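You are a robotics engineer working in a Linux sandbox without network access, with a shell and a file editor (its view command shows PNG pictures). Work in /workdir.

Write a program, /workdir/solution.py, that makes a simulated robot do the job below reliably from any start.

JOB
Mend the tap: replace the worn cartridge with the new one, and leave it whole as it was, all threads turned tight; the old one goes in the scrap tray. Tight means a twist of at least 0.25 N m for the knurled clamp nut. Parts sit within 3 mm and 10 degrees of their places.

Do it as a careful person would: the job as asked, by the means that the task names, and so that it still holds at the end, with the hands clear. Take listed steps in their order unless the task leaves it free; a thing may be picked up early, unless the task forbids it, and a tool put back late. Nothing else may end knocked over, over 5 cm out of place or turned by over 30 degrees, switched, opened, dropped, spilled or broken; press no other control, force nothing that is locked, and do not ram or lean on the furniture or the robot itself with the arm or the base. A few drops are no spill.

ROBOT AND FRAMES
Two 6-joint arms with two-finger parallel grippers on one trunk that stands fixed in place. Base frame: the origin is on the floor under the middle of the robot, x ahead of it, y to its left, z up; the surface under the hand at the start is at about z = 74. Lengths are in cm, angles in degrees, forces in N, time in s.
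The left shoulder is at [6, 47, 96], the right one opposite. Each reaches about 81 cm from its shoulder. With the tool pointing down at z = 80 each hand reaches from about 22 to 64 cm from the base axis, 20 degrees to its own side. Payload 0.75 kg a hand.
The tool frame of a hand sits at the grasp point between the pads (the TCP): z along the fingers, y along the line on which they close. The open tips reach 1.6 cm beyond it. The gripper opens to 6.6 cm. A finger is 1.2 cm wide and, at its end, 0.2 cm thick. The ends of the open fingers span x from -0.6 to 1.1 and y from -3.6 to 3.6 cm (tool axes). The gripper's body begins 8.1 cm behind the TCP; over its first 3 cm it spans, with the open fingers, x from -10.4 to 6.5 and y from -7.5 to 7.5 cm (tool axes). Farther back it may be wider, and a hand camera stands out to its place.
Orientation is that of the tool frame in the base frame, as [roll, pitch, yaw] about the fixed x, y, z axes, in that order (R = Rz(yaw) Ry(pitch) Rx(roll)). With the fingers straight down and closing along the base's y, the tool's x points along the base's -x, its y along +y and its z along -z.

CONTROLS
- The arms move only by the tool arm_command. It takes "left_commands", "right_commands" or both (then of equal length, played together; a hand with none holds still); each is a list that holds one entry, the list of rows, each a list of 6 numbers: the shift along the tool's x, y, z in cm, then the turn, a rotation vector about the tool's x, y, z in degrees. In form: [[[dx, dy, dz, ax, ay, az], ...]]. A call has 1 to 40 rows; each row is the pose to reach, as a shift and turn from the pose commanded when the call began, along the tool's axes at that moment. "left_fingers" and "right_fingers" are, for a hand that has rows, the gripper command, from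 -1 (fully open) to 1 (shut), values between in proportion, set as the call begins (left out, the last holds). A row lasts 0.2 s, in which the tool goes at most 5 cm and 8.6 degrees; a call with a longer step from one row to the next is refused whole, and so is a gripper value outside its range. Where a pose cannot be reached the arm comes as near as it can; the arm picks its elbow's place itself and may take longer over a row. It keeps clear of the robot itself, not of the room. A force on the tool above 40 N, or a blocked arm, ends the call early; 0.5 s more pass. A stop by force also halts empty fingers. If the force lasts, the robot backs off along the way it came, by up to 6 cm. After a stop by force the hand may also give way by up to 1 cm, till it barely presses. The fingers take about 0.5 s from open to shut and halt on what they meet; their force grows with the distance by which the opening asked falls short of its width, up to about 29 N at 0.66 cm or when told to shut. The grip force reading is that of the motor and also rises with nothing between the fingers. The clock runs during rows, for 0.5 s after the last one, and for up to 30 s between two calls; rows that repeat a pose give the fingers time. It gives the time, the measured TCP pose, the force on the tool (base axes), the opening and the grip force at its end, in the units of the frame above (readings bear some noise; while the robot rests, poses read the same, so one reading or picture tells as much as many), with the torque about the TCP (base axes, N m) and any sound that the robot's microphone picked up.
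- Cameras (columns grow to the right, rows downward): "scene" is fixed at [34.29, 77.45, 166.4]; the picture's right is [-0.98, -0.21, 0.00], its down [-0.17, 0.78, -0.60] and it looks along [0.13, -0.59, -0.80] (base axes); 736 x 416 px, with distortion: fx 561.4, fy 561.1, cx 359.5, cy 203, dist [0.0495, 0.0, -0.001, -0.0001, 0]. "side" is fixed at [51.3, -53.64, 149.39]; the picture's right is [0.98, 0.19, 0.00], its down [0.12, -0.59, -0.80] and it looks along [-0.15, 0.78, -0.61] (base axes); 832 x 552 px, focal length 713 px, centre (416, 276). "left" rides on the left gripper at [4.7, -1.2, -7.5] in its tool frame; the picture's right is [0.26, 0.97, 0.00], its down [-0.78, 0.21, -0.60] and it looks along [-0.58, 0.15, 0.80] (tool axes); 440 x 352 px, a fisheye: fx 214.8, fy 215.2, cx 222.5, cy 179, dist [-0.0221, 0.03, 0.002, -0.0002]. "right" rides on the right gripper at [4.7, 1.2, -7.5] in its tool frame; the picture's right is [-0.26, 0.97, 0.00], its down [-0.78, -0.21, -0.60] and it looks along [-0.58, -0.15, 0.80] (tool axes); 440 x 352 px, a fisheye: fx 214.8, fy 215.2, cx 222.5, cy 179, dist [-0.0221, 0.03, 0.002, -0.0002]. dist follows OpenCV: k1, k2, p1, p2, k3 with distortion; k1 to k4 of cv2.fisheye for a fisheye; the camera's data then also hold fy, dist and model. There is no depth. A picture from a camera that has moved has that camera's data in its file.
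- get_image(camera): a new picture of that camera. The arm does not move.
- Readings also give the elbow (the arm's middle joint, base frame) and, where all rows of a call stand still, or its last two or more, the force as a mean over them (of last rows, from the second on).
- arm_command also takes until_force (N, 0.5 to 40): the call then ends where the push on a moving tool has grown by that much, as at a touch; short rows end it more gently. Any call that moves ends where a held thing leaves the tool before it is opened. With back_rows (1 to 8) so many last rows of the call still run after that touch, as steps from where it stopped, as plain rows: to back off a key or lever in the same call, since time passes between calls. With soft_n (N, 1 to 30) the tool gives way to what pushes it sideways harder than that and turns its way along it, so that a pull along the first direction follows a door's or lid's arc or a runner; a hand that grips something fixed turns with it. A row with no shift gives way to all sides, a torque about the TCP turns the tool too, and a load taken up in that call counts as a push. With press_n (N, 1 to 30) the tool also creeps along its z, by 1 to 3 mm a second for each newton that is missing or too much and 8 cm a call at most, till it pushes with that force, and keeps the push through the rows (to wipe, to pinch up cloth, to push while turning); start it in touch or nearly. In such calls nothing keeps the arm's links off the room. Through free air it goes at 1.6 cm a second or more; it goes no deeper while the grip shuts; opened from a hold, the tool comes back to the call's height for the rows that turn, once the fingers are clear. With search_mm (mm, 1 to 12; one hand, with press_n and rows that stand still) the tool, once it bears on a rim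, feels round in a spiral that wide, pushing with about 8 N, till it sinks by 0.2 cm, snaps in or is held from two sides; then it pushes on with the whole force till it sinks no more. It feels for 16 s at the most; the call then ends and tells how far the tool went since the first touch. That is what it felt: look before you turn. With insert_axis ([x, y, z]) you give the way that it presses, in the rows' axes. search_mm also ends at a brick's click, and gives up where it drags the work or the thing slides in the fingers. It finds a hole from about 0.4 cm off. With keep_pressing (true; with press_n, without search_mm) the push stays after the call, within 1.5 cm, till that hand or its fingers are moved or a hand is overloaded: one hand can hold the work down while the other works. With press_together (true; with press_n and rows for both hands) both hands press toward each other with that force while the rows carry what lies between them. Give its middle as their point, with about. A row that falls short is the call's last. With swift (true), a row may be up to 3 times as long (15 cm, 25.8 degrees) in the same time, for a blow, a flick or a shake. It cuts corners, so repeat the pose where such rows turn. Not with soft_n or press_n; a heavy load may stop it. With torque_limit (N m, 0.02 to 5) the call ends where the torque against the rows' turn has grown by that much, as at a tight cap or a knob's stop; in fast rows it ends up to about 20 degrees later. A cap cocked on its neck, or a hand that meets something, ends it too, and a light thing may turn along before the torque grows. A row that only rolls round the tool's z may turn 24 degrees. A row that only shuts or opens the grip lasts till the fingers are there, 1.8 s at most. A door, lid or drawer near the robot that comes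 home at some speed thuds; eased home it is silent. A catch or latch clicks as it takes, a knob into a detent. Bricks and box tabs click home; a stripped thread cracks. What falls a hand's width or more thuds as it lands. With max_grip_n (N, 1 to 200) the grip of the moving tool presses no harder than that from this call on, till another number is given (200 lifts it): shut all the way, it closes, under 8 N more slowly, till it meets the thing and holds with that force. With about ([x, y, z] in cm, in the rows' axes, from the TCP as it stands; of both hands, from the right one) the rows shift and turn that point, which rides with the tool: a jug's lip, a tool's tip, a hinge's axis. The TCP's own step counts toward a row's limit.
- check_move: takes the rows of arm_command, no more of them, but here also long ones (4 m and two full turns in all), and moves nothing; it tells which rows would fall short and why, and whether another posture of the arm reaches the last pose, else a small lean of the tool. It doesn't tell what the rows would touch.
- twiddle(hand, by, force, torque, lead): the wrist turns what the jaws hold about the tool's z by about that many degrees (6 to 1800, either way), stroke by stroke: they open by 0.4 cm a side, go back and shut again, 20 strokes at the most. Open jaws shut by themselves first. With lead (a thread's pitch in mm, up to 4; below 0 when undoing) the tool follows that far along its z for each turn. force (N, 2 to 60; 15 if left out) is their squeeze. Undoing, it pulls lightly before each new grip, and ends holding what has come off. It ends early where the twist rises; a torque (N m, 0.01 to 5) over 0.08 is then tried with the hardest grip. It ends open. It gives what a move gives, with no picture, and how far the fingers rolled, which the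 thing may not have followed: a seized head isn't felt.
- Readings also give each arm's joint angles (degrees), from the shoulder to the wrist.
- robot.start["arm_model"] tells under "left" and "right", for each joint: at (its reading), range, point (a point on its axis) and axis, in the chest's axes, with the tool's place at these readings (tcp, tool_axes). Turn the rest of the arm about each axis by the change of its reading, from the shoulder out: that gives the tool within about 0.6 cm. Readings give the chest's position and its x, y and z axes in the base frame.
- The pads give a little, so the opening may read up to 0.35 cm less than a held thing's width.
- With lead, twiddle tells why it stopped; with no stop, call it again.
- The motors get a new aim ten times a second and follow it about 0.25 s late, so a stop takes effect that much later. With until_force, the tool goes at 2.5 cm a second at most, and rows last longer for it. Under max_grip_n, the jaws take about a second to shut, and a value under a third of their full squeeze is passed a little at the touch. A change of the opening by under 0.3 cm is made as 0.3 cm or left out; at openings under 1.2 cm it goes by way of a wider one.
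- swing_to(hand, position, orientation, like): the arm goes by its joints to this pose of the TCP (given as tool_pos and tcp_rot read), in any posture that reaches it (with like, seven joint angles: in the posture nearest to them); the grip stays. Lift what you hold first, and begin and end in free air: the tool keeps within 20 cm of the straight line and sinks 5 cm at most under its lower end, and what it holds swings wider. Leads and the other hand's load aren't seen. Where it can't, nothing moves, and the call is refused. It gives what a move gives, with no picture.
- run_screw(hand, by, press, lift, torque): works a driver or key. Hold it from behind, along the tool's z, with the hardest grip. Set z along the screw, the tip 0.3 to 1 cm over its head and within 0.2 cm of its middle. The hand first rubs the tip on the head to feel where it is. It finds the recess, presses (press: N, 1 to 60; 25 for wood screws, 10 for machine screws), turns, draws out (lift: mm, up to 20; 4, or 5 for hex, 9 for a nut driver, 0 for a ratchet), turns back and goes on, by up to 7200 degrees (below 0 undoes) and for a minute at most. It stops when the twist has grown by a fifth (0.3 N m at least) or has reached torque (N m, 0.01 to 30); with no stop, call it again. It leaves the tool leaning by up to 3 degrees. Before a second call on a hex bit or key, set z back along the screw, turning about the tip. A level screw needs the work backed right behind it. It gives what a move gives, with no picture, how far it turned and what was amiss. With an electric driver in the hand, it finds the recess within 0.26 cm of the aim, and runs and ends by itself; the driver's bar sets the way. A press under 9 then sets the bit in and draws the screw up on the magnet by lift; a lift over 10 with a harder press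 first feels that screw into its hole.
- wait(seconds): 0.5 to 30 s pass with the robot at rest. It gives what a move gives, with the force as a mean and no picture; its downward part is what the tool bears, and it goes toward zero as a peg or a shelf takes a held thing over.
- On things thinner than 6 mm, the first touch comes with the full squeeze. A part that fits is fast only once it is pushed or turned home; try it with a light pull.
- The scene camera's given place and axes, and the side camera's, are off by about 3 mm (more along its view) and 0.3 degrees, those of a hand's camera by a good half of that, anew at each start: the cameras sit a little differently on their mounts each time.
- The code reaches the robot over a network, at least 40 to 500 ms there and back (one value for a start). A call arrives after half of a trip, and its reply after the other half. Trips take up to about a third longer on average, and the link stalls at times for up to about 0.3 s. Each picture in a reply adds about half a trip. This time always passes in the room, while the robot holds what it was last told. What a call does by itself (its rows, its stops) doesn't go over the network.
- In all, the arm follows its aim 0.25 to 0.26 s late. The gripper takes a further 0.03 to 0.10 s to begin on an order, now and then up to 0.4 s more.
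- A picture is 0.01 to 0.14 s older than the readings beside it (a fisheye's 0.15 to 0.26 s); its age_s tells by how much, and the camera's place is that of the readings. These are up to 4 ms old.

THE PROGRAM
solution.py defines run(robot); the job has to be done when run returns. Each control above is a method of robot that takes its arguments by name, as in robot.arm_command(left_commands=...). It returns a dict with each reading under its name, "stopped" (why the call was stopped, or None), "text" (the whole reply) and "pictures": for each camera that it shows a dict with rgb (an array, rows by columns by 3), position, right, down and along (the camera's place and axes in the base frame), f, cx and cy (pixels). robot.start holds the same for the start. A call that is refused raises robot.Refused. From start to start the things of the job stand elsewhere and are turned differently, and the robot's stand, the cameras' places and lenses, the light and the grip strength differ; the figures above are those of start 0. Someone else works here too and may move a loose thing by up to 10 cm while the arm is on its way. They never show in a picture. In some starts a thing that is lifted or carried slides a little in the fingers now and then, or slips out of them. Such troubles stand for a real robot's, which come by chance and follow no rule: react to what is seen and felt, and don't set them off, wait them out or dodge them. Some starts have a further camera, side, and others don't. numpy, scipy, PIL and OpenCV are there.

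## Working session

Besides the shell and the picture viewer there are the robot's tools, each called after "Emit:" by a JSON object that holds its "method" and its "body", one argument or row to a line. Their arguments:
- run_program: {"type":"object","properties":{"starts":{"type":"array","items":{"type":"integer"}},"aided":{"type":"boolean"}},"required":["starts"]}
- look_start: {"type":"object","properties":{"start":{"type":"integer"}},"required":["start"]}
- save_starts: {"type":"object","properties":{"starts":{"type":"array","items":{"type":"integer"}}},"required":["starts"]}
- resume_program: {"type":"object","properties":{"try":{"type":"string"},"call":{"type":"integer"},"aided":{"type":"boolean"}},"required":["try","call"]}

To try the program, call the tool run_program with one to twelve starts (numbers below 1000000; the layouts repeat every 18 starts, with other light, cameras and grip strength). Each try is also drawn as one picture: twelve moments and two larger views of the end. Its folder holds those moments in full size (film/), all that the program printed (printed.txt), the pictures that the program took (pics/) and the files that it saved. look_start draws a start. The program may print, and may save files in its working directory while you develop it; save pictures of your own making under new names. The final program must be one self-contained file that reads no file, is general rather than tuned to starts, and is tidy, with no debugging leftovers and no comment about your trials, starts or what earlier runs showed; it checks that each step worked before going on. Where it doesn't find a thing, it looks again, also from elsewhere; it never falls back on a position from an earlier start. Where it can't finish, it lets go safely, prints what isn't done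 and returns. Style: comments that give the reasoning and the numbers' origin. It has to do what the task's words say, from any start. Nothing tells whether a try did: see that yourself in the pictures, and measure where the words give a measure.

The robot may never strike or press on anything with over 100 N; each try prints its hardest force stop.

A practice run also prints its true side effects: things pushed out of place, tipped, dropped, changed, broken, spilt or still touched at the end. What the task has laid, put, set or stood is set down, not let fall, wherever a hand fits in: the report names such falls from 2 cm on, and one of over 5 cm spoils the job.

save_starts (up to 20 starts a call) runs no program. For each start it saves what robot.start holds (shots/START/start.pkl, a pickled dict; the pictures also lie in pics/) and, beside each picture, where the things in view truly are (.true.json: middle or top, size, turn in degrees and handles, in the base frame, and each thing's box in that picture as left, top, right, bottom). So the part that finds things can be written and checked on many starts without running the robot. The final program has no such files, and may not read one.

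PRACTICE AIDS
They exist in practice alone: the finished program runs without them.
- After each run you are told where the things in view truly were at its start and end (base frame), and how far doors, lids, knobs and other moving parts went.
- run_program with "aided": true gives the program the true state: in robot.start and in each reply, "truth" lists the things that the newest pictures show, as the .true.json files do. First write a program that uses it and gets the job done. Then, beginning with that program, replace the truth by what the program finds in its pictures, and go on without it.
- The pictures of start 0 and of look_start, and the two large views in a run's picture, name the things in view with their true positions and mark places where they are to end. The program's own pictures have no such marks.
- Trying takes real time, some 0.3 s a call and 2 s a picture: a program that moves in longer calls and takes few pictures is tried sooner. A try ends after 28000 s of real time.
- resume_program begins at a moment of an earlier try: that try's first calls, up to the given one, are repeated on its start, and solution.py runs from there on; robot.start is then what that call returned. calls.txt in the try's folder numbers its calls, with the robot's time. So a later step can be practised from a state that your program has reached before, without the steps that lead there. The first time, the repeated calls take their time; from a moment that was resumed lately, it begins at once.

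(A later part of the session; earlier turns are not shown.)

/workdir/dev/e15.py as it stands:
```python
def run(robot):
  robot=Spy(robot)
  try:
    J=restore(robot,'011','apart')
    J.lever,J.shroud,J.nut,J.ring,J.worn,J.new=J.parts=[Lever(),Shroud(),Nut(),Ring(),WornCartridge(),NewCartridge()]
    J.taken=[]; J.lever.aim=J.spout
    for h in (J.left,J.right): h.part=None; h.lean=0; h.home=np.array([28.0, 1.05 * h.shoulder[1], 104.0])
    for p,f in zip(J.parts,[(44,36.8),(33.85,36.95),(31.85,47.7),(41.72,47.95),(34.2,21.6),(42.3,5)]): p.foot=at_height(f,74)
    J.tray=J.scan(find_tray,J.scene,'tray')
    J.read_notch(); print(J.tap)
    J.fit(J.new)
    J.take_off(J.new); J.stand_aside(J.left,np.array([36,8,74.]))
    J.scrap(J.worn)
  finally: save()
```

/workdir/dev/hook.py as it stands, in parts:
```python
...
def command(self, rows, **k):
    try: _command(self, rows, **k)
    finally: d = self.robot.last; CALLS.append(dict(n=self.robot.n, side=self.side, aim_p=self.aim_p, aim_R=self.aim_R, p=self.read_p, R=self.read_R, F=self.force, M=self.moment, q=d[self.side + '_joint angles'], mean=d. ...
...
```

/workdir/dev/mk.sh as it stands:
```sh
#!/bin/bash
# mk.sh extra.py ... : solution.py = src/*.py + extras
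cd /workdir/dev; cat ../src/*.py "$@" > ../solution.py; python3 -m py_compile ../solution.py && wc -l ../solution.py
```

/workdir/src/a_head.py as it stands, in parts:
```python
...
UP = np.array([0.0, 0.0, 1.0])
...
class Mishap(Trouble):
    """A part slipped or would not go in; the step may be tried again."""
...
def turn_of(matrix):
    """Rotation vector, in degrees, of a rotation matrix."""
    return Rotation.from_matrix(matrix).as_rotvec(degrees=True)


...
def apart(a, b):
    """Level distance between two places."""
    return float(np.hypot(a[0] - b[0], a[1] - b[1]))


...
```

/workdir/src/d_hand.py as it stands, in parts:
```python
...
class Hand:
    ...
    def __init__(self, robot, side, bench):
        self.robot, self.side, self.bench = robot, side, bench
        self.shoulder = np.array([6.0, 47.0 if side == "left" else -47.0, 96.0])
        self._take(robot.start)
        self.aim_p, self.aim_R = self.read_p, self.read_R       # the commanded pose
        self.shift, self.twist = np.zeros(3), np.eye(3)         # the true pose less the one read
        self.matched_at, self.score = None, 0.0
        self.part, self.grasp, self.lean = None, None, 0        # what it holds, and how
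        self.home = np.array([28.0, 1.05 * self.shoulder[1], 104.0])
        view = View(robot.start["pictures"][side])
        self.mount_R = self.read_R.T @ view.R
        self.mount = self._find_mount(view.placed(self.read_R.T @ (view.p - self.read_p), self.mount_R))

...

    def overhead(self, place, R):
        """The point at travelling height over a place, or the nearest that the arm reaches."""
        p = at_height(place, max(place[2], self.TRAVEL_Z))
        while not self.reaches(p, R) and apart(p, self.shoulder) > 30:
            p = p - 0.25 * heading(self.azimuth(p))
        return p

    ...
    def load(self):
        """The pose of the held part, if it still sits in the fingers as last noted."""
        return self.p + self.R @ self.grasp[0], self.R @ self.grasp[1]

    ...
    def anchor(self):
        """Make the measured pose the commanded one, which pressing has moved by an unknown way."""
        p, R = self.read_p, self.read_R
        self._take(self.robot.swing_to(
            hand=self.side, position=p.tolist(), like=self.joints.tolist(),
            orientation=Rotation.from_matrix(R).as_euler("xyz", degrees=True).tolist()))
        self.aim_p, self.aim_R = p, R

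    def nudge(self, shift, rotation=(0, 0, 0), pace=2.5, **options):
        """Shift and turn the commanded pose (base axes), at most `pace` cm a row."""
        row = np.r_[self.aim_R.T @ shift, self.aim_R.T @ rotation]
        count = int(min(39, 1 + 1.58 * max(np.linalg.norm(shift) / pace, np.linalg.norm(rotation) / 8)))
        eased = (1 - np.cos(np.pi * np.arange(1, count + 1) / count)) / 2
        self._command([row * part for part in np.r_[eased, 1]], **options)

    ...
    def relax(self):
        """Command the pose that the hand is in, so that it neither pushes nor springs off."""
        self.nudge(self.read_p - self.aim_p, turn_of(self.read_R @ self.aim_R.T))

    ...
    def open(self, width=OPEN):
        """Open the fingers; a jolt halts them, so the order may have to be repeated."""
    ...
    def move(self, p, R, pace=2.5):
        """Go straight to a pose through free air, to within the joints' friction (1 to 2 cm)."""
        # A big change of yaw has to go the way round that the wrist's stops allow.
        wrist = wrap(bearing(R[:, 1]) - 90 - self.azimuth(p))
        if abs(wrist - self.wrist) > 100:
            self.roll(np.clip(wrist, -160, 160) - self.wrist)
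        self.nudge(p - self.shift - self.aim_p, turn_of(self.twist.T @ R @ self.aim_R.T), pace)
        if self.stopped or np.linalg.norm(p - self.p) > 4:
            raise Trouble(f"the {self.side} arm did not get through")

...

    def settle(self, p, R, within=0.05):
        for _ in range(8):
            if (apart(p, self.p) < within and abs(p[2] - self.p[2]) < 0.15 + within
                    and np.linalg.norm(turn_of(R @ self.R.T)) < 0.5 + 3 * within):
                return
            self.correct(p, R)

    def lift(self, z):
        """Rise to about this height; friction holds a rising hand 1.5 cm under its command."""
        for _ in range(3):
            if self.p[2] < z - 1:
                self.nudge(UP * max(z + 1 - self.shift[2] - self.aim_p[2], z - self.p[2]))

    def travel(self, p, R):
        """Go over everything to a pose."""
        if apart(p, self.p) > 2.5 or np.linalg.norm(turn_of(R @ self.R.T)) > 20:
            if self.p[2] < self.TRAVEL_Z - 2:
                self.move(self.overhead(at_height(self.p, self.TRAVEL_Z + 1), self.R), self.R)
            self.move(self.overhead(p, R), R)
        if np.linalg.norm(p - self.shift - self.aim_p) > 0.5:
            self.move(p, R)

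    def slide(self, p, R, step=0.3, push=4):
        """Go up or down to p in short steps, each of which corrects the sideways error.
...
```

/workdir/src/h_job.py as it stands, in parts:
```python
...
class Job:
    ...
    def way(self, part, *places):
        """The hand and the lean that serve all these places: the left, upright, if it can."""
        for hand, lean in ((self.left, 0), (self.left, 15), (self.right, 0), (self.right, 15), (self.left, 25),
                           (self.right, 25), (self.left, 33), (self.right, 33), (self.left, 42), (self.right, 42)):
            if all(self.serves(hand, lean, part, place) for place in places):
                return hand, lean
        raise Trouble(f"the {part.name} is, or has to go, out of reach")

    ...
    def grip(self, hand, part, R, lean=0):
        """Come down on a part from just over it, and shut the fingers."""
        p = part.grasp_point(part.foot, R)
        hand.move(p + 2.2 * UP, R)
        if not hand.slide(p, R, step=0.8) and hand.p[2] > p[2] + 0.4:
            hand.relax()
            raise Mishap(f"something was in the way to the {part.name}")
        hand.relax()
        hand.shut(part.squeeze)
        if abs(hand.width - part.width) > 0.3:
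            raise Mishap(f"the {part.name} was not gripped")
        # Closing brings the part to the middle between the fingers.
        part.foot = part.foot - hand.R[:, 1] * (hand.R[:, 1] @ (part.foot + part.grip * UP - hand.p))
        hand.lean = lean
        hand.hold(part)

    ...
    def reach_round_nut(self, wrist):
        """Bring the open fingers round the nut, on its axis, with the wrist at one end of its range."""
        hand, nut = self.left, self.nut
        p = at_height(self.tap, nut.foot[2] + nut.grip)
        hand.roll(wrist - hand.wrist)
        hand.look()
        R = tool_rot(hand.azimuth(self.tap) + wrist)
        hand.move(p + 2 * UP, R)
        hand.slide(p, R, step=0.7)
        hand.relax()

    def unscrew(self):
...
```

```bash
cd /workdir/dev && cat > cl.py <<'E'
import sys,pickle,glob,numpy as np
from scipy.spatial.transform import Rotation
np.set_printoptions(precision=2, suppress=True, linewidth=220)
run=sorted(glob.glob('/workdir/runs/'+sys.argv[1]+'*'))[-1]
C,W=pickle.load(open(run+'/calls.pkl','rb')); a,b=int(sys.argv[2]),int(sys.argv[3])
for c in C:
    if a<=c['n']<=b:
        w=[l for l in c['text'].split('\n') if l.startswith(c['side']+'_width')]
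        print(c['n'],c['side'][0],'r',c['rows'],'p',c['p'],'lead',c['aim_p']-c['p'],Rotation.from_matrix(c['aim_R']@c['R'].T).as_rotvec(degrees=True).round(1),'F',np.array(c['F']),'M',np.array(c['M']),'w',w[0].split(':')[1] if w else '',c['k'] or '',(c['stopped'] or '')[:80])
E
python3 cl.py 020 364 380; head -20 ../runs/020*/printed.txt; python3 - <<'E'
import pickle
L=pickle.load(open('/workdir/runs/020_start14/log.pkl','rb'))
for l in L: print(l['tag'],l['n'],l['p'].round(2),round(l['score'],2))
C,W=pickle.load(open('/workdir/runs/020_start14/calls.pkl','rb'))
print(C[-1]['text'])
E
```

```text
364 l r 12 p [49.29 20.18 88.24] lead [ 0.   -0.01  0.04] [0.3 0.7 0. ] F [-6.2  3.9 31.8] M [0.31 0.24 0.06] w  2.09 {'press_n': 30, 'insert_axis': [0.03664370870655628, -1.2240642527361345e-16, 0.9993283937786563], 'soft_n': 3} 
366 l r 2 p [49.24 20.13 88.26] lead [ 0.05  0.05 -0.02] [-0.2 -0.   0.1] F [ 0.7 -0.8 -0.3] M [ 0.03  0.08 -0.01] w  6.61 {'left_fingers': -1.0} 
367 l r 5 p [48.92 20.41 91.56] lead [ 0.37 -0.23  2.2 ] [-1.4 -2.2  0.2] F [-0.1 -0.3 -2.8] M [-0.14 -0.08 -0.01] w  6.61  
368 l r 2 p [48.94 20.4  92.7 ] lead [ 0.35 -0.22  2.26] [-1.4 -2.2  0.1] F [ 0.1 -0.2 -3.4] M [-0.1  -0.1   0.02] w  6.61  
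370 l r 3 p [49.04 20.36 92.09] lead [ 0.29 -0.28  0.77] [-0.6 -0.6  0.1] F [-6.3  3.8 -0.9] M [ 0.   -0.09  0.01] w  6.61  
372 l r 3 p [49.2  20.21 90.37] lead [ 0.08 -0.11  0.44] [-0.3 -0.4  0.1] F [ 1.2 -1.6  1.4] M [ 0.13  0.1  -0.01] w  6.61  
373 l r 2 p [49.29 20.15 89.67] lead [ 0.08 -0.16  0.34] [-0.4 -0.4  0.1] F [ 0.8 -0.6  2.1] M [ 0.08  0.06 -0.02] w  6.61  
374 l r 2 p [49.27 20.17 88.9 ] lead [ 0.09 -0.23  0.31] [-0.4 -0.3  0.2] F [0.7 0.7 2. ] M [ 0.1   0.05 -0.01] w  6.61  
375 l r 2 p [49.22 20.12 88.47] lead [ 0.15 -0.25  0.43] [-0.5 -0.6 -0.1] F [-0.4  0.6  2.4] M [0.09 0.07 0.01] w  6.61  
376 l r 2 p [49.16 20.13 88.12] lead [ 0.06 -0.01  0.35] [-0.1 -0.3  0. ] F [ 1.2 -0.7  1.9] M [-0.06 -0.01  0.01] w  6.61  
377 l r 2 p [49.12 20.13 88.03] lead [ 0.1  -0.01  0.44] [-0.5 -0.1  0. ] F [ 4.8 -4.1  6.7] M [0.94 0.09 0.09] w  4.0 {'max_grip_n': 200, 'left_fingers': 1} 
    tray None T [56.3, 1.4] y-34 t0 z74.0
    tray [56.88  1.25 74.  ] T [56.3, 1.4] y-34 t0 z74.0
> read_notch n 327 t 446 wall 7
    fit 1  q 0.76 [49.33 19.78 85.08] d [ 0.01 -0.02 -0.02] tilt 0.0 yaw 0.0 
    mark -180.0 clarity 24.8
[49.33 19.78 74.  ]
> pick_up new cartridge n 330 t 451 wall 14
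> read_lug n 330 t 451 wall 14
    fit 2 new cart q 0.63 [42.26  5.03 73.98] d [-0.04  0.03 -0.02] tilt 0.8 yaw 0.0 T [42.0, 5.2] y106 t0 z74.0
    mark 16.3 clarity 48.3
    fit 3 new cart q 0.72 [42.24  5.07 74.01] d [-0.02  0.05  0.01] tilt 0.4 yaw 16.3 T [42.0, 5.2] y106 t0 z74.0
    grip left 0 calls 7 w 2.06 j6 -112 held [ 0.09 -0.01  5.3 ] F [-1.1  2.2  0.9]
> put_on new cartridge n 347 t 480 wall 46
    fit 4 new cart q 0.62 [49.45 19.75 88.25] d [0.03 0.02 0.03] tilt 0.6 yaw 179.8 T [49.0, 19.9] y-91 t0 z88.2
    fit 4 new cart q 0.63 [49.74 19.76 88.28] d [0.32 0.03 0.06] tilt 3.1 yaw 179.8 T [49.0, 19.9] y-91 t0 z88.2
    press 4   4s d [ 0.09  0.01 -2.2 ] F [-1.5  1.1  5.1] | anchored d [0. 0. 0.] F [-1.6  1.4  8. ] foot [49.4  19.79 84.74] w 2.06
    press 15  {'soft_n': 3} 4s d [ 0.06 -0.02 -0.51] F [-2.3  0.3 18.9] | anchored d [-0.01  0.    0.  ] F [-1.6  0.8 10.3] foot [49.48 19.75 84.23] w 2.06
    press 28  {'soft_n': 3} 4s d [ 0.07 -0.03 -0.5 ] F [-7.5  6.1 26.6] | anchored d [-0.03 -0.01 -0.02] F [-2.   0.9 10.5] foot [49.58 19.68 83.71] w 2.06
    press 30  {'soft_n': 3} 4s d [ 0.04  0.05 -0.66] F [-7.2  3.5 29.7] | anchored d [-0.02 -0.01  0.  ] F [-2.3  0.  10.4] foot [49.68 19.67 83.06] w 2.09
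    press 30  {'soft_n': 3} 4s d [ 0.02  0.02 -0.04] F [-6.2  3.9 31.8] | anchored d [-0.03 -0.01  0.01] F [-3.3  1.8  9.6] foot [49.75 19.65 83.03] w 2.09
 327 [43.19  5.36 96.07] 0.95
read_notch  330 [53.23 18.5  91.77] 0.93
read_lug  334 [45.05  8.34 84.12] 0.94
pick_up new 339 [42.15  4.72 85.9 ] 0.96
put_on new 352 [49.53 19.69 93.52] 0.93
check_seat new 369 [49.21 20.11 92.75] 0.91
take_off new 371 [49.34 20.04 92.13] 0.91
time_s: 532.5
left_tool_pos: [49.12, 20.13, 88.03]
left_tcp_rot: [177.9, -0.6, -177.9]
left_contact_force: [4.8, -4.1, 6.7]
left_mean force: [4.5, -3.87, 6.02]
left_moment: [0.94, 0.09, 0.09]
left_width: 4.0
left_grasp_force: 27.5
left_joint angles: [32.5, 36.5, 0.0, 70.1, -1.4, 75.1, 34.9]
left_elbow: [25.11, 34.81, 116.59]
right_tool_pos: [27.87, -49.3, 103.72]
right_tcp_rot: [178.8, 0.1, -179.9]
right_contact_force: [0.5, 1.0, -1.0]
right_mean force: [-0.04, -0.08, 0.06]
right_moment: [-0.01, 0.03, -0.02]
right_width: 6.61
right_grasp_force: 0.1
right_joint angles: [-7.1, -26.3, 0.0, 119.8, 1.2, 86.6, -7.3]
right_elbow: [-1.89, -46.0, 125.5]
left joints allow a turn about the tool's z of: [210.0, -140.0]
chest position: [0.01, 0.01, 96.0]
chest axes: [[1.0, 0.0, 0.0], [0.0, 1.0, 0.0001], [0.0, -0.0001, 1.0]]
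stops so far: 1
```

View /workdir/runs/020_start14/film.png

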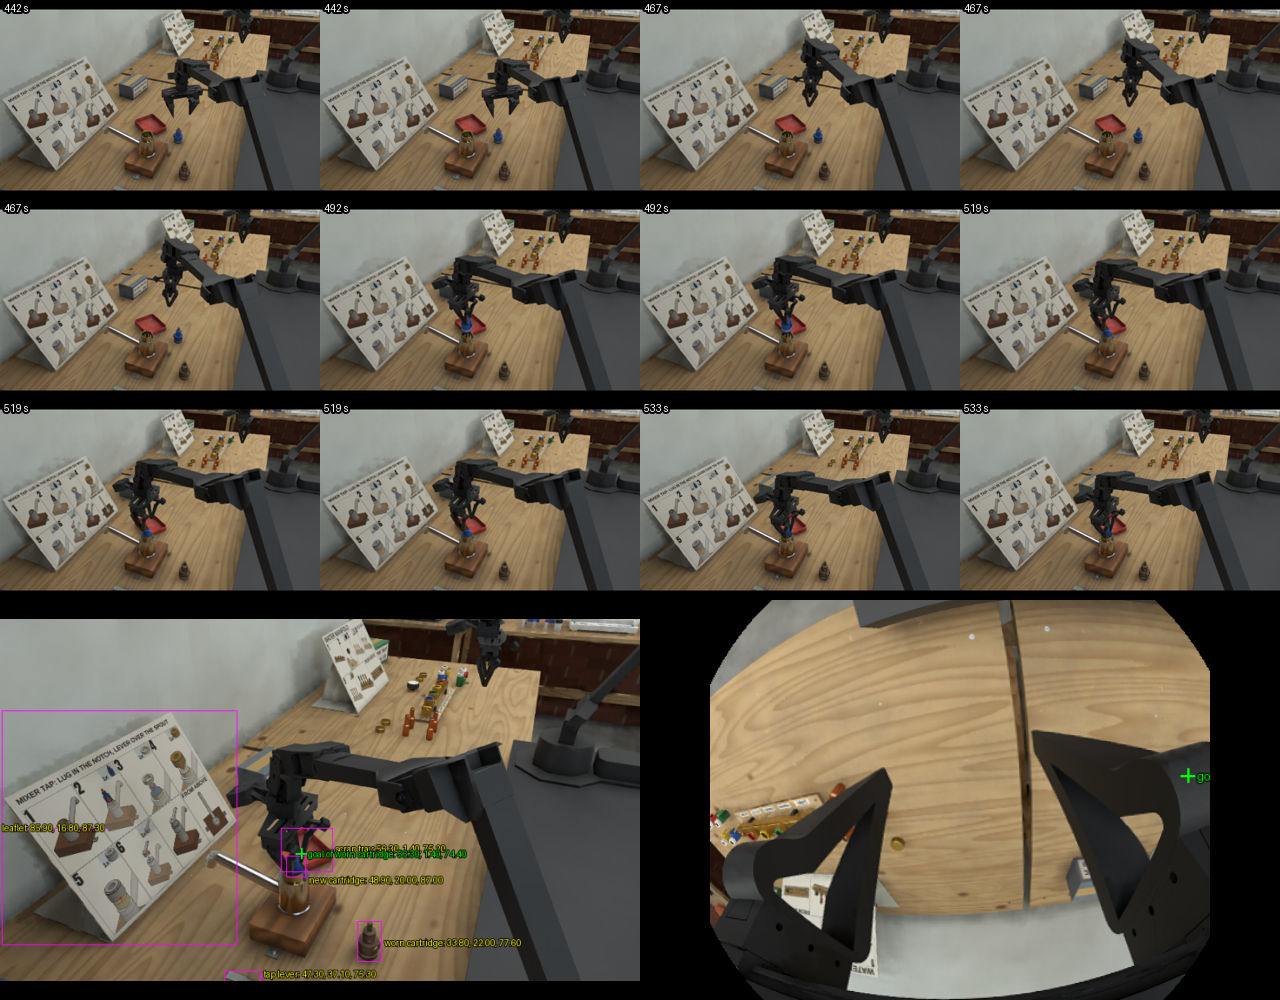

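```bash
cd /workdir/dev && python3 - <<'E'
import pickle,glob,numpy as np
np.set_printoptions(precision=2, suppress=True, linewidth=220)
for f in sorted(glob.glob('/workdir/runs/*/calls.pkl')):
    C=pickle.load(open(f,'rb'))
    if isinstance(C,tuple): C=C[0]
    dn=[];up=[]
    for a,b in zip(C,C[1:]):
        if 'p' not in a or a.get('side')!=b.get('side') or b['k'] or b['stopped']: continue
        dz=b['p'][2]-a['p'][2]; r=np.hypot(b['p'][0]-6,b['p'][1]-(47 if b['side']=='left' else -47))
        (dn if dz<-0.4 else up if dz>0.4 else []).append((r,b['aim_p'][2]-b['p'][2],b['F'][2]))
    for n,x in (('dn',dn),('up',up)):
        x=np.array(x)
        if len(x)>3:
            print(f.split('/')[3],n,len(x),[ (lo,np.percentile(x[(x[:,0]>=lo)&(x[:,0]<lo+10),1],[20,50,80]).round(2).tolist()) for lo in (20,30,40,50) if ((x[:,0]>=lo)&(x[:,0]<lo+10)).sum()>1])
E
```

```text
013_start14 dn 12 [(50, [-0.6, -0.42, -0.14])]
013_start14 up 4 [(50, [-0.03, 0.29, 0.79])]
014_start14 dn 15 [(50, [-0.62, -0.48, 0.72])]
014_start14 up 5 [(50, [0.8, 1.22, 1.4])]
015_start14 dn 6 [(50, [-0.61, -0.56, -0.23])]
016_start14 dn 40 [(20, [-0.36, -0.26, -0.13]), (30, [-0.24, -0.15, 0.63]), (50, [-0.61, 0.14, 0.54])]
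016_start14 up 21 [(20, [0.14, 0.33, 0.54]), (30, [0.97, 1.33, 1.59]), (40, [1.08, 1.52, 1.95]), (50, [0.58, 1.36, 1.8])]
017_start14 dn 6 [(50, [-0.66, -0.51, 0.07])]
017_start14 up 4 [(50, [0.55, 1.09, 2.41])]
018_start14 dn 54 [(20, [0.03, 0.05, 0.06]), (30, [0.07, 0.13, 0.21]), (50, [0.3, 0.39, 0.52])]
018_start14 up 19 [(20, [0.44, 0.69, 0.88]), (30, [1.0, 1.21, 1.43]), (50, [0.86, 1.3, 1.82])]
019_start14 dn 13 [(50, [-0.6, -0.45, 0.2])]
019_start14 up 6 [(50, [0.09, 0.64, 0.94])]
020_start14 dn 17 [(50, [-0.57, 0.16, 0.58])]
020_start14 up 6 [(50, [0.42, 1.47, 2.2])]
```

```bash
cd /workdir && python3 - <<'E'
p='src/d_hand.py'; s=open(p).read()
s=s.replace("""        self.aim_p, self.aim_R = self.read_p, self.read_R       # the commanded pose
""","""        self.aim_p, self.aim_R = self.sagless(self.read_p), self.read_R     # the commanded pose
""")
s=s.replace('''    def overhead(self, place, R):''','''    def sagless(self, p):
        """The command that holds the hand here: its weight pulls it down, 1 cm at 50 cm of reach."""
        return p + UP * (apart(p, self.shoulder) / 50) ** 2

    def overhead(self, place, R):''')
s=s.replace('''        """Make the measured pose the commanded one, which pressing has moved by an unknown way."""
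        p, R = self.read_p, self.read_R''','''        """Command the measured pose anew, for pressing has moved the command by an unknown way."""
        p, R = self.sagless(self.read_p), self.read_R''')
s=s.replace("self.nudge(self.read_p - self.aim_p, turn_of(self.read_R @ self.aim_R.T))","self.nudge(self.sagless(self.read_p) - self.aim_p, turn_of(self.read_R @ self.aim_R.T))")
s=s.replace("self.nudge(p - self.shift - self.aim_p, turn_of(self.twist.T @ R @ self.aim_R.T), pace)","self.nudge(self.sagless(p) - self.shift - self.aim_p, turn_of(self.twist.T @ R @ self.aim_R.T), pace)")
s=s.replace("to within the joints' friction (1 to 2 cm)","to within the joints' friction (about 1 cm)")
a=s.index("    def settle("); b=s.index("    def lift(")
s=s[:a]+s[b:]
s=s.replace('''        """Rise to about this height; friction holds a rising hand 1.5 cm under its command."""
        for _ in range(3):
            if self.p[2] < z - 1:
                self.nudge(UP * max(z + 1 - self.shift[2] - self.aim_p[2], z - self.p[2]))''','''        """Rise to about this height; friction holds a rising hand back by 1 to 2 cm."""
        for _ in range(3):
            if self.p[2] < z - 1:
                self.nudge(UP * (z + 1 - self.p[2]))''')
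s=s.replace("if np.linalg.norm(p - self.shift - self.aim_p) > 0.5:","if np.linalg.norm(self.sagless(p) - self.shift - self.aim_p) > 0.5:")
open(p,'w').write(s)
p='src/h_job.py'; s=open(p).read()
s=s.replace('''            raise Mishap(f"something was in the way to the {part.name}")
        hand.relax()
''','''            raise Mishap(f"something was in the way to the {part.name}")
''')
s=s.replace('''        hand.slide(p, R, step=0.7)
        hand.relax()
''','''        hand.slide(p, R, step=0.7)
''')
open(p,'w').write(s)
E
sed -i 's/J.taken=\[\]; /J.taken=[]; J.left.anchor(); J.right.anchor(); /' dev/e15.py; dev/mk.sh hook.py hook2.py e15.py
```

```text
1604 ../solution.py
```

Emit:
{"method": "resume_program", "body": {
  "try": "011_start14",
  "call": 325,
  "aided": true
}}

```text
start 14: the program crashed; ended at 442 s after 0 calls; force stops 0; side effects: none; picture: runs/021_start14/film.png
truly, at the start (base frame, cm): new cartridge middle [42.0, 5.2, 77.6], turned 106.0 degrees; chrome shroud middle [49.0, 20.0, 87.0], turned -90.0 degrees; tap lever middle [52.6, 20.0, 90.2], turned -90.0 degrees; mixer scrap top [56.3, 1.4, 74.4], turned -34.0 degrees; scrap tray middle [56.3, 1.4, 75.2], turned -34.0 degrees
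truly, at the end (base frame, cm): new cartridge middle [42.0, 5.2, 77.6], turned 106.0 degrees; pressure ring middle [41.2, 48.4, 74.5], turned -91.0 degrees; knurled clamp nut middle [31.3, 48.1, 75.3], turned 64.0 degrees; chrome shroud middle [33.5, 37.3, 75.9], turned -90.0 degrees; tap lever middle [47.3, 37.1, 75.3], turned -90.0 degrees; worn cartridge middle [33.8, 22.0, 77.6], turned -91.0 degrees; mixer scrap top [56.3, 1.4, 74.4], turned -34.0 degrees; scrap tray middle [56.3, 1.4, 75.2], turned -34.0 degrees
wall 1 {}
Traceback (most recent call last):
  File "solution.py", line 1596, in run
    J.taken=[]; J.left.anchor(); J.right.anchor(); J.lever.aim=J.spout
                ~~~~~~~~~~~~~^^
  File "solution.py", line 543, in anchor
    hand=self.side, position=p.tolist(), like=self.joints.tolist(),
                                              ^^^^^^^^^^^
AttributeError: 'Hand' object has no attribute 'joints'
```

```bash
cd /workdir && sed -i 's/J.left.anchor(); J.right.anchor(); /J.left._take(robot.start); J.right._take(robot.start); J.left.anchor(); /' dev/e15.py; dev/mk.sh hook.py hook2.py e15.py
```

```text
1604 ../solution.py
```

Emit:
{"method": "resume_program", "body": {
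  "try": "011_start14",
  "call": 325,
  "aided": true
}}

```text
start 14: the program crashed; ended at 549 s after 55 calls; force stops 0; side effects: none; picture: runs/022_start14/film.png
truly, at the start (base frame, cm): new cartridge middle [42.0, 5.2, 77.6], turned 106.0 degrees; chrome shroud middle [49.0, 20.0, 87.0], turned -90.0 degrees; tap lever middle [52.6, 20.0, 90.2], turned -90.0 degrees; mixer scrap top [56.3, 1.4, 74.4], turned -34.0 degrees; scrap tray middle [56.3, 1.4, 75.2], turned -34.0 degrees
truly, at the end (base frame, cm): new cartridge middle [48.9, 20.0, 87.7], turned -90.0 degrees; pressure ring middle [41.2, 48.4, 74.5], turned -91.0 degrees; knurled clamp nut middle [31.3, 48.1, 75.3], turned 64.0 degrees; chrome shroud middle [33.5, 37.3, 75.9], turned -90.0 degrees; tap lever middle [47.3, 37.1, 75.3], turned -90.0 degrees; worn cartridge middle [33.8, 22.0, 77.6], turned -91.0 degrees; mixer scrap top [56.3, 1.4, 74.4], turned -34.0 degrees; scrap tray middle [56.3, 1.4, 75.2], turned -34.0 degrees; leaflet middle [85.9, 16.8, 87.3], turned -90.0 degrees
[ 1.4 -1.1 -5.5] foot [49.27 19.87 83.25] w 2.06
    press 30  {'soft_n': 3} 4s d [ 0.06 -0.05 -0.04] F [-9.   7.  25.8] | anchored d [-0.05 -0.02  0.03] F [ 0.2 -0.7 -6.1] foot [49.19 19.87 83.25] w 2.09
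> check_seat new cartridge n 366 t 532 wall 129
    fit 5 new cart q 0.67 [49.36 19.8  83.41] d [0.01 0.02 0.16] tilt 0.3 yaw -179.5 T [48.9, 20.0] y-91 t1 z83.3
> take_off new cartridge n 368 t 533 wall 132
    fit 6 new cart q 0.72 [49.34 19.83 83.56] d [-0.    0.06  0.16] tilt 0.9 yaw -179.5 T [48.9, 20.0] y-91 t1 z83.3
    grip left 0 calls 6 w 2.06 j6 34 held [0.23 0.   5.19] F [-0.4 -0.9  5.5]
    press 30 up {'soft_n': 3} 4s d [-0.41  0.03  1.15] F [  3.9  -3.4 -27.3] | anchored d [0.02 0.01 0.04] F [ 2.3  0.1 -7.3] foot [48.76 19.97 84.5 ] w 2.09
   STOP 379 stopped in row 10 (left hand): the held thing left the tool
    press 30 up {'soft_n': 3} 4s d [-0.6  -0.06  2.29] F [ 0.9 -0.8  3.7] | anchored d [-0.33  0.17  0.18] F [-6.4  4.1  0. ] foot [47.58 20.21 87.  ] w 0.0
wall 154 {'get_image': (7, 6), 'arm_command': (40, 130), 'swing_to': (8, 12)}
Traceback (most recent call last):
  File "solution.py", line 1602, in run
    J.take_off(J.new); J.stand_aside(J.left,np.array([36,8,74.]))
    ~~~~~~~~~~^^^^^^^
  File "solution.py", line 1546, in g
    try: return f(self,*a,**k)
                ~^^^^^^^^^^^^^
  File "solution.py", line 1168, in take_off
    if not self.draw_off(part):
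           ~~~~~~~~~~~~~^^^^^^
  File "solution.py", line 1147, in draw_off
    hand.press(30, 2.0, way=UP, soft_n=3)
    ~~~~~~~~~~^^^^^^^^^^^^^^^^^^^^^^^^^^^
  File "solution.py", line 1571, in press
    try: _press(self,force,seconds,way,**k)
         ~~~~~~^^^^^^^^^^^^^^^^^^^^^^^^^^^^
  File "solution.py", line 534, in press
    self._command([np.zeros(6)] * round(seconds / 0.2), press_n=force,
    ~~~~~~~~~~~~~^^^^^^^^^^^^^^^^^^^^^^^^^^^^^^^^^^^^^^^^^^^^^^^^^^^^^
  File "solution.py", line 1489, in command
    try: _command(self, rows, **k)
         ~~~~~~~~^^^^^^^^^^^^^^^^^
  File "solution.py", line 529, in _command
    raise Mishap(f"the {self.part.name} slipped")
<run_path>.Mishap: the new cartridge slipped
```

```bash
cd /workdir/dev && sed -n 10,40p ../runs/022*/printed.txt; python3 cl.py 022 350 380; grep -n "lift\|cartridge" e1[0-3].py | head -20; grep -n -i "worn" ../runs/011*/printed.txt ../runs/010*/printed.txt ../runs/009*/printed.txt | head -30
```

```text
    mark 16.2 clarity 79.9
    fit 3 new cart q 0.74 [42.2   5.03 74.01] d [-0.06 -0.01  0.01] tilt 0.2 yaw 16.2 T [42.0, 5.2] y106 t0 z74.0
    grip left 0 calls 6 w 2.06 j6 -112 held [0.42 0.07 5.  ] F [-5.2  6.7  0.7]
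> put_on new cartridge n 347 t 480 wall 47
    fit 4 new cart q 0.65 [49.19 20.01 88.44] d [-0.02 -0.    0.02] tilt 1.4 yaw 179.6 T [48.8, 20.1] y-92 t2 z88.4
    fit 4 new cart q 0.66 [49.19 20.01 88.47] d [-0.02 -0.    0.04] tilt 1.4 yaw 179.6 T [48.8, 20.1] y-92 t2 z88.4
    press 4   4s d [-0.06  0.05 -0.82] F [ 1.8 -1.1  7.7] | anchored d [-0.23  0.15  0.16] F [-5.3  3.2 -0.4] foot [49.1  19.91 86.41] w 2.06
    press 7  {'search_mm': 4} 20s d [ 0.13 -0.03 -2.19] F [12.6 -6.2  8. ] | anchored d [-0.05  0.    0.01] F [ 1.8 -1.6 -5.7] foot [49.27 19.82 84.23] w 2.06
    press 15  {'soft_n': 3} 4s d [ 0.19 -0.03 -0.11] F [-5.1  3.  15.5] | anchored d [-0.05  0.    0.02] F [ 1.1 -0.2 -5.2] foot [49.32 19.83 84.14] w 2.06
    press 28  {'soft_n': 3} 4s d [ 0.16 -0.04 -0.92] F [-10.3   6.2  24.6] | anchored d [-0.09  0.01  0.01] F [ 1.4 -1.1 -5.5] foot [49.27 19.87 83.25] w 2.06
    press 30  {'soft_n': 3} 4s d [ 0.06 -0.05 -0.04] F [-9.   7.  25.8] | anchored d [-0.05 -0.02  0.03] F [ 0.2 -0.7 -6.1] foot [49.19 19.87 83.25] w 2.09
> check_seat new cartridge n 366 t 532 wall 129
    fit 5 new cart q 0.67 [49.36 19.8  83.41] d [0.01 0.02 0.16] tilt 0.3 yaw -179.5 T [48.9, 20.0] y-91 t1 z83.3
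> take_off new cartridge n 368 t 533 wall 132
    fit 6 new cart q 0.72 [49.34 19.83 83.56] d [-0.    0.06  0.16] tilt 0.9 yaw -179.5 T [48.9, 20.0] y-91 t1 z83.3
    grip left 0 calls 6 w 2.06 j6 34 held [0.23 0.   5.19] F [-0.4 -0.9  5.5]
    press 30 up {'soft_n': 3} 4s d [-0.41  0.03  1.15] F [  3.9  -3.4 -27.3] | anchored d [0.02 0.01 0.04] F [ 2.3  0.1 -7.3] foot [48.76 19.97 84.5 ] w 2.09
   STOP 379 stopped in row 10 (left hand): the held thing left the tool
    press 30 up {'soft_n': 3} 4s d [-0.6  -0.06  2.29] F [ 0.9 -0.8  3.7] | anchored d [-0.33  0.17  0.18] F [-6.4  4.1  0. ] foot [47.58 20.21 87.  ] w 0.0
wall 154 {'get_image': (7, 6), 'arm_command': (40, 130), 'swing_to': (8, 12)}
Traceback (most recent call last):
  File "solution.py", line 1602, in run
    J.take_off(J.new); J.stand_aside(J.left,np.array([36,8,74.]))
    ~~~~~~~~~~^^^^^^^
  File "solution.py", line 1546, in g
    try: return f(self,*a,**k)
                ~^^^^^^^^^^^^^
350 l r 12 p [49.46 20.13 94.95] lead [ 0.07 -0.01  1.98] [-1.3 -1.9  0.2] F [ 6.1 -4.1 -0.7] M [ 0.01 -0.05  0.03] w  2.06  
351 l r 3 p [49.4  20.24 93.39] lead [ 0.13 -0.12  1.54] [-1.1 -1.7  0.2] F [ 6.3 -3.7  0.6] M [0.13 0.08 0.01] w  2.06  
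353 l r 2 p [49.46 20.12 92.66] lead [ 0.15 -0.13  1.94] [-1.5 -1.9  0.3] F [ 6.5 -4.5 -0.4] M [ 0.08  0.05 -0.01] w  2.06  
354 l r 2 p [49.49 20.08 92.46] lead [ 0.15 -0.1   1.83] [-1.3 -2.   0.2] F [ 8.1 -5.3  0.3] M [0.12 0.07 0.02] w  2.06  
355 l r 2 p [49.53 20.06 92.03] lead [ 0.1  -0.05  1.66] [-0.9 -1.8  0. ] F [ 6.8 -4.2 -0.5] M [0.04 0.11 0.03] w  2.06  
356 l r 14 p [49.47 20.11 91.21] lead [ 0.16 -0.1   2.48] [-0.6 -1.3  0. ] F [ 1.8 -1.1  7.7] M [ 0.08  0.24 -0.01] w  2.06 {'press_n': 4, 'insert_axis': [0.032390606236151684, 0.010169879653785874, 0.9994235449375217]} 
358 l r 2 p [49.37 20.23 89.18] lead [ 0.1  -0.12  3.08] [ 0.2  0.6 -0.1] F [12.6 -6.2  8. ] M [-0.11 -0.07  0.01] w  2.06 {'press_n': 7, 'insert_axis': [0.01047178411624579, -0.0017452326684366307, 0.9999436463623115], 'search_mm': 4} 
360 l r 12 p [49.51 20.2  89.08] lead [-0.14  0.03  1.14] [-0.3 -0.9 -0.1] F [-5.1  3.  15.5] M [ 0.01 -0.01 -0.03] w  2.06 {'press_n': 15, 'insert_axis': [0.02094241988335696, 0.0017449455865458606, 0.9997791607221714], 'soft_n': 3} 
362 l r 12 p [49.62 20.16 88.18] lead [-0.11  0.04  1.94] [-0.7 -1.4 -0.1] F [-10.3   6.2  24.6] M [-0.03  0.01  0.03] w  2.06 {'press_n': 28, 'insert_axis': [0.00523596383141958, -0.0034906035662377187, 0.9999801999887297], 'soft_n': 3} 
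364 l r 12 p [49.59 20.12 88.15] lead [0.03 0.04 1.08] [-0.8 -1.2 -0.1] F [-9.   7.  25.8] M [-0.54 -0.33  0.  ] w  2.06 {'press_n': 30, 'insert_axis': [-0.019197442399689672, -0.017449190170328904, 0.9996634353459719], 'soft_n': 3} 
366 l r 2 p [49.53 20.09 88.22] lead [0.06 0.03 0.98] [-0.2 -0.3 -0.1] F [-3.1  1.6  0.3] M [-0.03 -0.14 -0.03] w  6.61 {'left_fingers': -1.0} 
367 l r 5 p [49.14 20.3  92.38] lead [ 0.45 -0.18  2.32] [-1.6 -2.5 -0.1] F [-0.3 -0.1 -2.6] M [-0.12 -0.07  0.  ] w  6.61  
369 l r 2 p [49.17 20.38 92.03] lead [ 0.14 -0.29  1.77] [-1.  -1.9 -0.3] F [ 7.4 -6.   0.8] M [-0.01  0.15  0.  ] w  6.61  
371 l r 3 p [49.25 20.32 90.91] lead [ 0.07 -0.23  0.96] [-0.5 -1.  -0.2] F [ 3.4 -1.6  1. ] M [0.04 0.12 0.01] w  6.61  
372 l r 2 p [49.34 20.01 90.31] lead [ 0.05 -0.15  0.76] [-0.8 -1.1  0. ] F [ 3.2 -2.1  0.7] M [0.03 0.12 0.03] w  6.61  
373 l r 2 p [49.28 20.03 89.62] lead [ 0.09 -0.09  0.65] [-0.8 -0.8  0. ] F [ 2.7 -1.4  1.9] M [0.11 0.08 0.  ] w  6.61  
374 l r 2 p [49.24 20.02 89.12] lead [ 0.17 -0.02  0.35] [-0.4 -0.5  0. ] F [ 1.6 -1.3  2.2] M [0.11 0.08 0.  ] w  6.61  
375 l r 2 p [49.33 20.11 88.59] lead [ 0.16 -0.04  0.35] [-0.3 -0.3  0.1] F [ 0.9 -0.8  2. ] M [0.03 0.11 0.02] w  6.61  
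376 l r 2 p [49.3  20.11 88.45] lead [ 0.19 -0.04  0.49] [-0.3 -0.5  0.2] F [-0.4 -0.9  5.5] M [0.01 0.17 0.05] w  2.06 {'max_grip_n': 200, 'left_fingers': 1} 
377 l r 10 p [48.89 20.14 89.6 ] lead [ 0.6  -0.07 -0.66] [-1.5 -2.5  0.2] F [  3.9  -3.4 -27.3] M [-0.24 -0.29  0.05] w  2.09 {'press_n': 30, 'insert_axis': [-0.005915294318068848, 0.020488618055741176, -0.9997725870533246], 'soft_n': 3} 
379 l r 10 p [48.31 20.09 91.93] lead [0. 0. 0.] [0. 0. 0.] F [ 0.9 -0.8  3.7] M [ 0.13  0.05 -0.01] w  0.0 {'press_n': 30, 'insert_axis': [0.03664370870655628, 0.048816961986307514, -0.9981353329256795], 'soft_n': 3} stopped in row 10 (left hand): the held thing left the tool; the commanded pose 
e11.py:20:        h.lift(96)
e12.py:28:        h.lift(96)
e12.py:29:    h.lift(96); h.open()
e12.py:36:    back('ring',(41.72,47.95),75.9,90.6,15); h.open(); h.lift(96); h.look(tag='ring done'); brief('ring')
e12.py:46:    h.lift(96); checkpoint(J,'nut')
e12.py:47:    back('shroud',(33.85,36.95),76.9,91.0); h.open(); h.lift(96); h.look(tag='shroud done'); brief('shroud')
e12.py:48:    back('lever',(44.0,36.8),76.15,92.8); press('lever home',press_n=15); h.aim_p,h.aim_R=h.read_p,h.read_R; h.open(); h.lift(96); h.look(tag='lever done'); brief('lever','shroud','nut','ring','new')
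e13.py:21:    if TRUTH['new cartridge']['foot_top_z'][0]>83.45:
e13.py:23:    away(); h.look(tag='done'); brief('new'); assert TRUTH['new cartridge']['foot_top_z'][0]<83.45
../runs/011_start14/printed.txt:103:look 34 worn over n 253 0.93 [ 0.26 -0.33  0.05] [-1.49 -0.32 -1.97]
../runs/011_start14/printed.txt:104:look 35 worn near n 255 0.91 [ 0.28 -0.27  0.02] [-1.52 -0.26 -1.84]
../runs/011_start14/printed.txt:107:look 36 worn grip n 264 0.93 [ 0.29 -0.34  0.03] [-1.48 -0.25 -1.8 ]
../runs/011_start14/printed.txt:108:     T worn cartridge [48.8, 20.0, 87.0] -90.0 1 [83.3, 90.7]
../runs/011_start14/printed.txt:129:look 37 worn up n 283 0.93 [ 0.31 -0.33  0.01] [-1.49 -0.22 -1.8 ]
../runs/011_start14/printed.txt:130:     T worn cartridge [48.7, 20.0, 87.8] -90.0 3 [84.1, 91.6]
../runs/011_start14/printed.txt:131:look 38 worn hover n 287 0.93 [ 0.3  -0.5   0.07] [-1.35 -0.08 -1.41]
../runs/011_start14/printed.txt:144:look 39 worn free n 301 0.84 [ 0.31 -0.82  0.02] [-1.35 -0.55 -1.27]
../runs/011_start14/printed.txt:145:     T worn cartridge [33.8, 22.0, 77.6] -91.0 0 [74.0, 81.3]
../runs/011_start14/printed.txt:146:look 40 worn left n 303 0.91 [ 0.3  -0.64  0.08] [-1.29 -0.07 -1.4 ]
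../runs/011_start14/printed.txt:147:     T worn cartridge [33.8, 22.0, 77.6] -91.0 0 [74.0, 81.3]
```

```bash
cd /workdir/dev && sed -n 100,146p ../runs/011*/printed.txt | cut -c1-170; grep -n -i -A22 "worn grip" ../runs/010*/printed.txt | cut -c1-170 | head -50; grep -il "worn" ../runs/00*/printed.txt
```

```text
     T pressure ring [41.2, 48.4, 74.5] -91.0 0 [74.0, 75.0]
look 33 ring left n 249 0.90 [ 0.38 -0.47  0.  ] [-0.81 -0.97 -1.37]
     T pressure ring [41.2, 48.4, 74.5] -91.0 0 [74.0, 75.0]
look 34 worn over n 253 0.93 [ 0.26 -0.33  0.05] [-1.49 -0.32 -1.97]
look 35 worn near n 255 0.91 [ 0.28 -0.27  0.02] [-1.52 -0.26 -1.84]
down ok n 261 p [49.5  19.85 88.59] lead [-0.15  0.11 -0.4 ] F [-0.9  0.5  2.1] M [ 0.06 -0.01  0.  ] w 6.58 j6 34 
grip n 263 p [49.52 19.88 88.58] lead [-0.02 -0.03  0.01] F [-4.2  1.5 -0.5] M [-0.04 -0.15  0.01] w 2.06 j6 34 
look 36 worn grip n 264 0.93 [ 0.29 -0.34  0.03] [-1.48 -0.25 -1.8 ]
     T worn cartridge [48.8, 20.0, 87.0] -90.0 1 [83.3, 90.7]
      err [-0.    0.01 -0.39] z 88.60 lead [-0.02 -0.04  0.4 ] F [-2.  -0.1 -5.4] rot [0.11 0.27 0.19]
      err [-0.01  0.02 -0.38] z 88.62 lead [-0.   -0.05  0.78] F [ 0.7 -0.1 -8.1] rot [0.21 0.27 0.09]
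      err [-0.01  0.02 -0.4 ] z 88.62 lead [ 0.01 -0.07  1.18] F [ 4.7 -3.2 -9.7] rot [0.21 0.27 0.09]
      err [-0.01  0.02 -0.4 ] z 88.62 lead [ 0.02 -0.09  1.58] F [ 9.8 -6.9 -9.2] rot [0.21 0.27 0.09]
      err [-0.02  0.02 -0.39] z 88.63 lead [ 0.05 -0.11  1.97] F [  7.4  -5.2 -13.6] rot [0.21 0.27 0.09]
      err [-0.    0.02 -0.36] z 88.67 lead [ 0.05 -0.12  2.33] F [  7.3  -5.2 -14.6] rot [ 0.21  0.27 -0.01]
      err [-0.03 -0.   -0.34] z 88.73 lead [ 0.08 -0.12  2.67] F [ 13.4  -9.2 -12.6] rot [ 0.21  0.36 -0.22]
      err [-0.04 -0.   -0.37] z 88.76 lead [ 0.12 -0.12  3.04] F [ 11.3  -8.  -16.6] rot [ 0.21  0.36 -0.22]
      err [-0.04 -0.01 -0.37] z 88.79 lead [ 0.17 -0.1   3.41] F [ 15.1  -9.4 -17.9] rot [ 0.21  0.36 -0.22]
      err [-0.04 -0.01 -0.38] z 88.81 lead [ 0.21 -0.09  3.79] F [ 16.  -10.9 -15.9] rot [ 0.11  0.37 -0.12]
      err [-0.04 -0.01 -0.37] z 88.84 lead [0. 0. 0.] F [ 15.8 -10.5 -19.9] rot [ 0.11  0.37 -0.02]
      err [-0.07 -0.02 -0.13] z 89.11 lead [0.07 0.02 0.13] F [ 19.1 -13.2 -18.6] rot [ 0.31  0.47 -0.02]
      err [-0.07 -0.02 -0.4 ] z 89.11 lead [0.15 0.05 0.53] F [ 21.8 -14.5 -18.2] rot [ 0.31  0.37 -0.02]
      err [-0.05 -0.01 -0.4 ] z 89.11 lead [0.2  0.06 0.93] F [ 26.8 -16.8  -6.4] rot [0.31 0.27 0.09]
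      err [-0.07 -0.02 -0.37] z 89.14 lead [0.27 0.08 1.3 ] F [ 21.6 -14.6 -19.6] rot [0.31 0.27 0.09]
      err [-0.07  0.01 -0.34] z 89.20 lead [0.35 0.07 1.64] F [ 24.1 -16.3 -18.7] rot [ 0.21  0.27 -0.01]
      err [-0.08 -0.   -0.25] z 89.35 lead [0.43 0.08 1.89] F [ 20.2 -14.7 -20.7] rot [ 0.21  0.47 -0.12]
   STOP 282 stopped in row 2 (left hand): the arm was blocked; the commanded pose is now the measured one
      err [-0.06  0.02 -0.3 ] z 89.45 lead [0. 0. 0.] F [-2.9  2.2 -4.3] rot [ 0.21  0.37 -0.12]
up HELD n 282 p [49.45 19.82 89.45] lead [0. 0. 0.] F [-2.9  2.2 -4.3] M [0.11 0.   0.  ] w 2.06 j6 34 stopped in row 2 (left hand): the arm was blocked; the comma
look 37 worn up n 283 0.93 [ 0.31 -0.33  0.01] [-1.49 -0.22 -1.8 ]
     T worn cartridge [48.7, 20.0, 87.8] -90.0 3 [84.1, 91.6]
look 38 worn hover n 287 0.93 [ 0.3  -0.5   0.07] [-1.35 -0.08 -1.41]
      err [ 0.   -0.05 -0.09] z 81.07 lead [-0.29  0.22 -0.37] F [ 0.1 -0.7  1.5] rot [-0.15  0.03 -0.51]
      err [0.08 0.07 0.09] z 80.96 lead [-0.37  0.15 -0.46] F [ 0.1 -0.7  1.5] rot [-0.25 -0.26  0.2 ]
      err [-0.01  0.17 -0.08] z 80.68 lead [-0.37 -0.01 -0.38] F [0.2 0.2 0.6] rot [0.05 0.04 0.19]
      err [-0.18  0.09 -0.02] z 80.46 lead [-0.19 -0.1  -0.36] F [-0.9  0.   0.8] rot [0.34 0.34 0.18]
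      err [-0.15  0.04 -0.1 ] z 80.16 lead [-0.04 -0.14 -0.26] F [-1.5  2.6  1.5] rot [ 0.25  0.24 -0.01]
      err [-0.03 -0.06 -0.04] z 79.92 lead [-0.02 -0.07 -0.22] F [-1.9  2.5  1.1] rot [-0.05  0.04 -0.11]
      err [ 0.07 -0.11  0.06] z 79.78 lead [-0.09  0.04 -0.28] F [-1.4  1.8  0.3] rot [-0.15 -0.16 -0.1 ]
      err [ 0.15 -0.17  0.11] z 79.69 lead [-0.24  0.22 -0.39] F [1.3 0.1 1.8] rot [-0.35 -0.36 -0.1 ]
      err [ 0.08 -0.12  0.06] z 79.55 lead [-0.33  0.34 -0.45] F [-0.2 -0.8  1.4] rot [-0.25 -0.16 -0.1 ]
      err [ 0.07 -0.06  0.14] z 79.49 lead [-0.4   0.41 -0.59] F [-0.1 -0.6  6.6] rot [-0.15 -0.06  0.09]
set 79.40 HELD n 298 p [34.07 21.74 79.49] lead [-0.4   0.41 -0.59] F [-0.1 -0.6  6.6] M [0.03 0.1  0.04] w 2.06 j6 45 
open n 300 p [34.09 21.72 79.5 ] lead [-0.02  0.02 -0.01] F [-0.7  0.7  0.6] M [0.01 0.   0.  ] w 6.58 j6 45 
look 39 worn free n 301 0.84 [ 0.31 -0.82  0.02] [-1.35 -0.55 -1.27]
     T worn cartridge [33.8, 22.0, 77.6] -91.0 0 [74.0, 81.3]
look 40 worn left n 303 0.91 [ 0.3  -0.64  0.08] [-1.29 -0.07 -1.4 ]
../runs/003_start0/printed.txt
../runs/007_start0/printed.txt
../runs/008_start0/printed.txt
```

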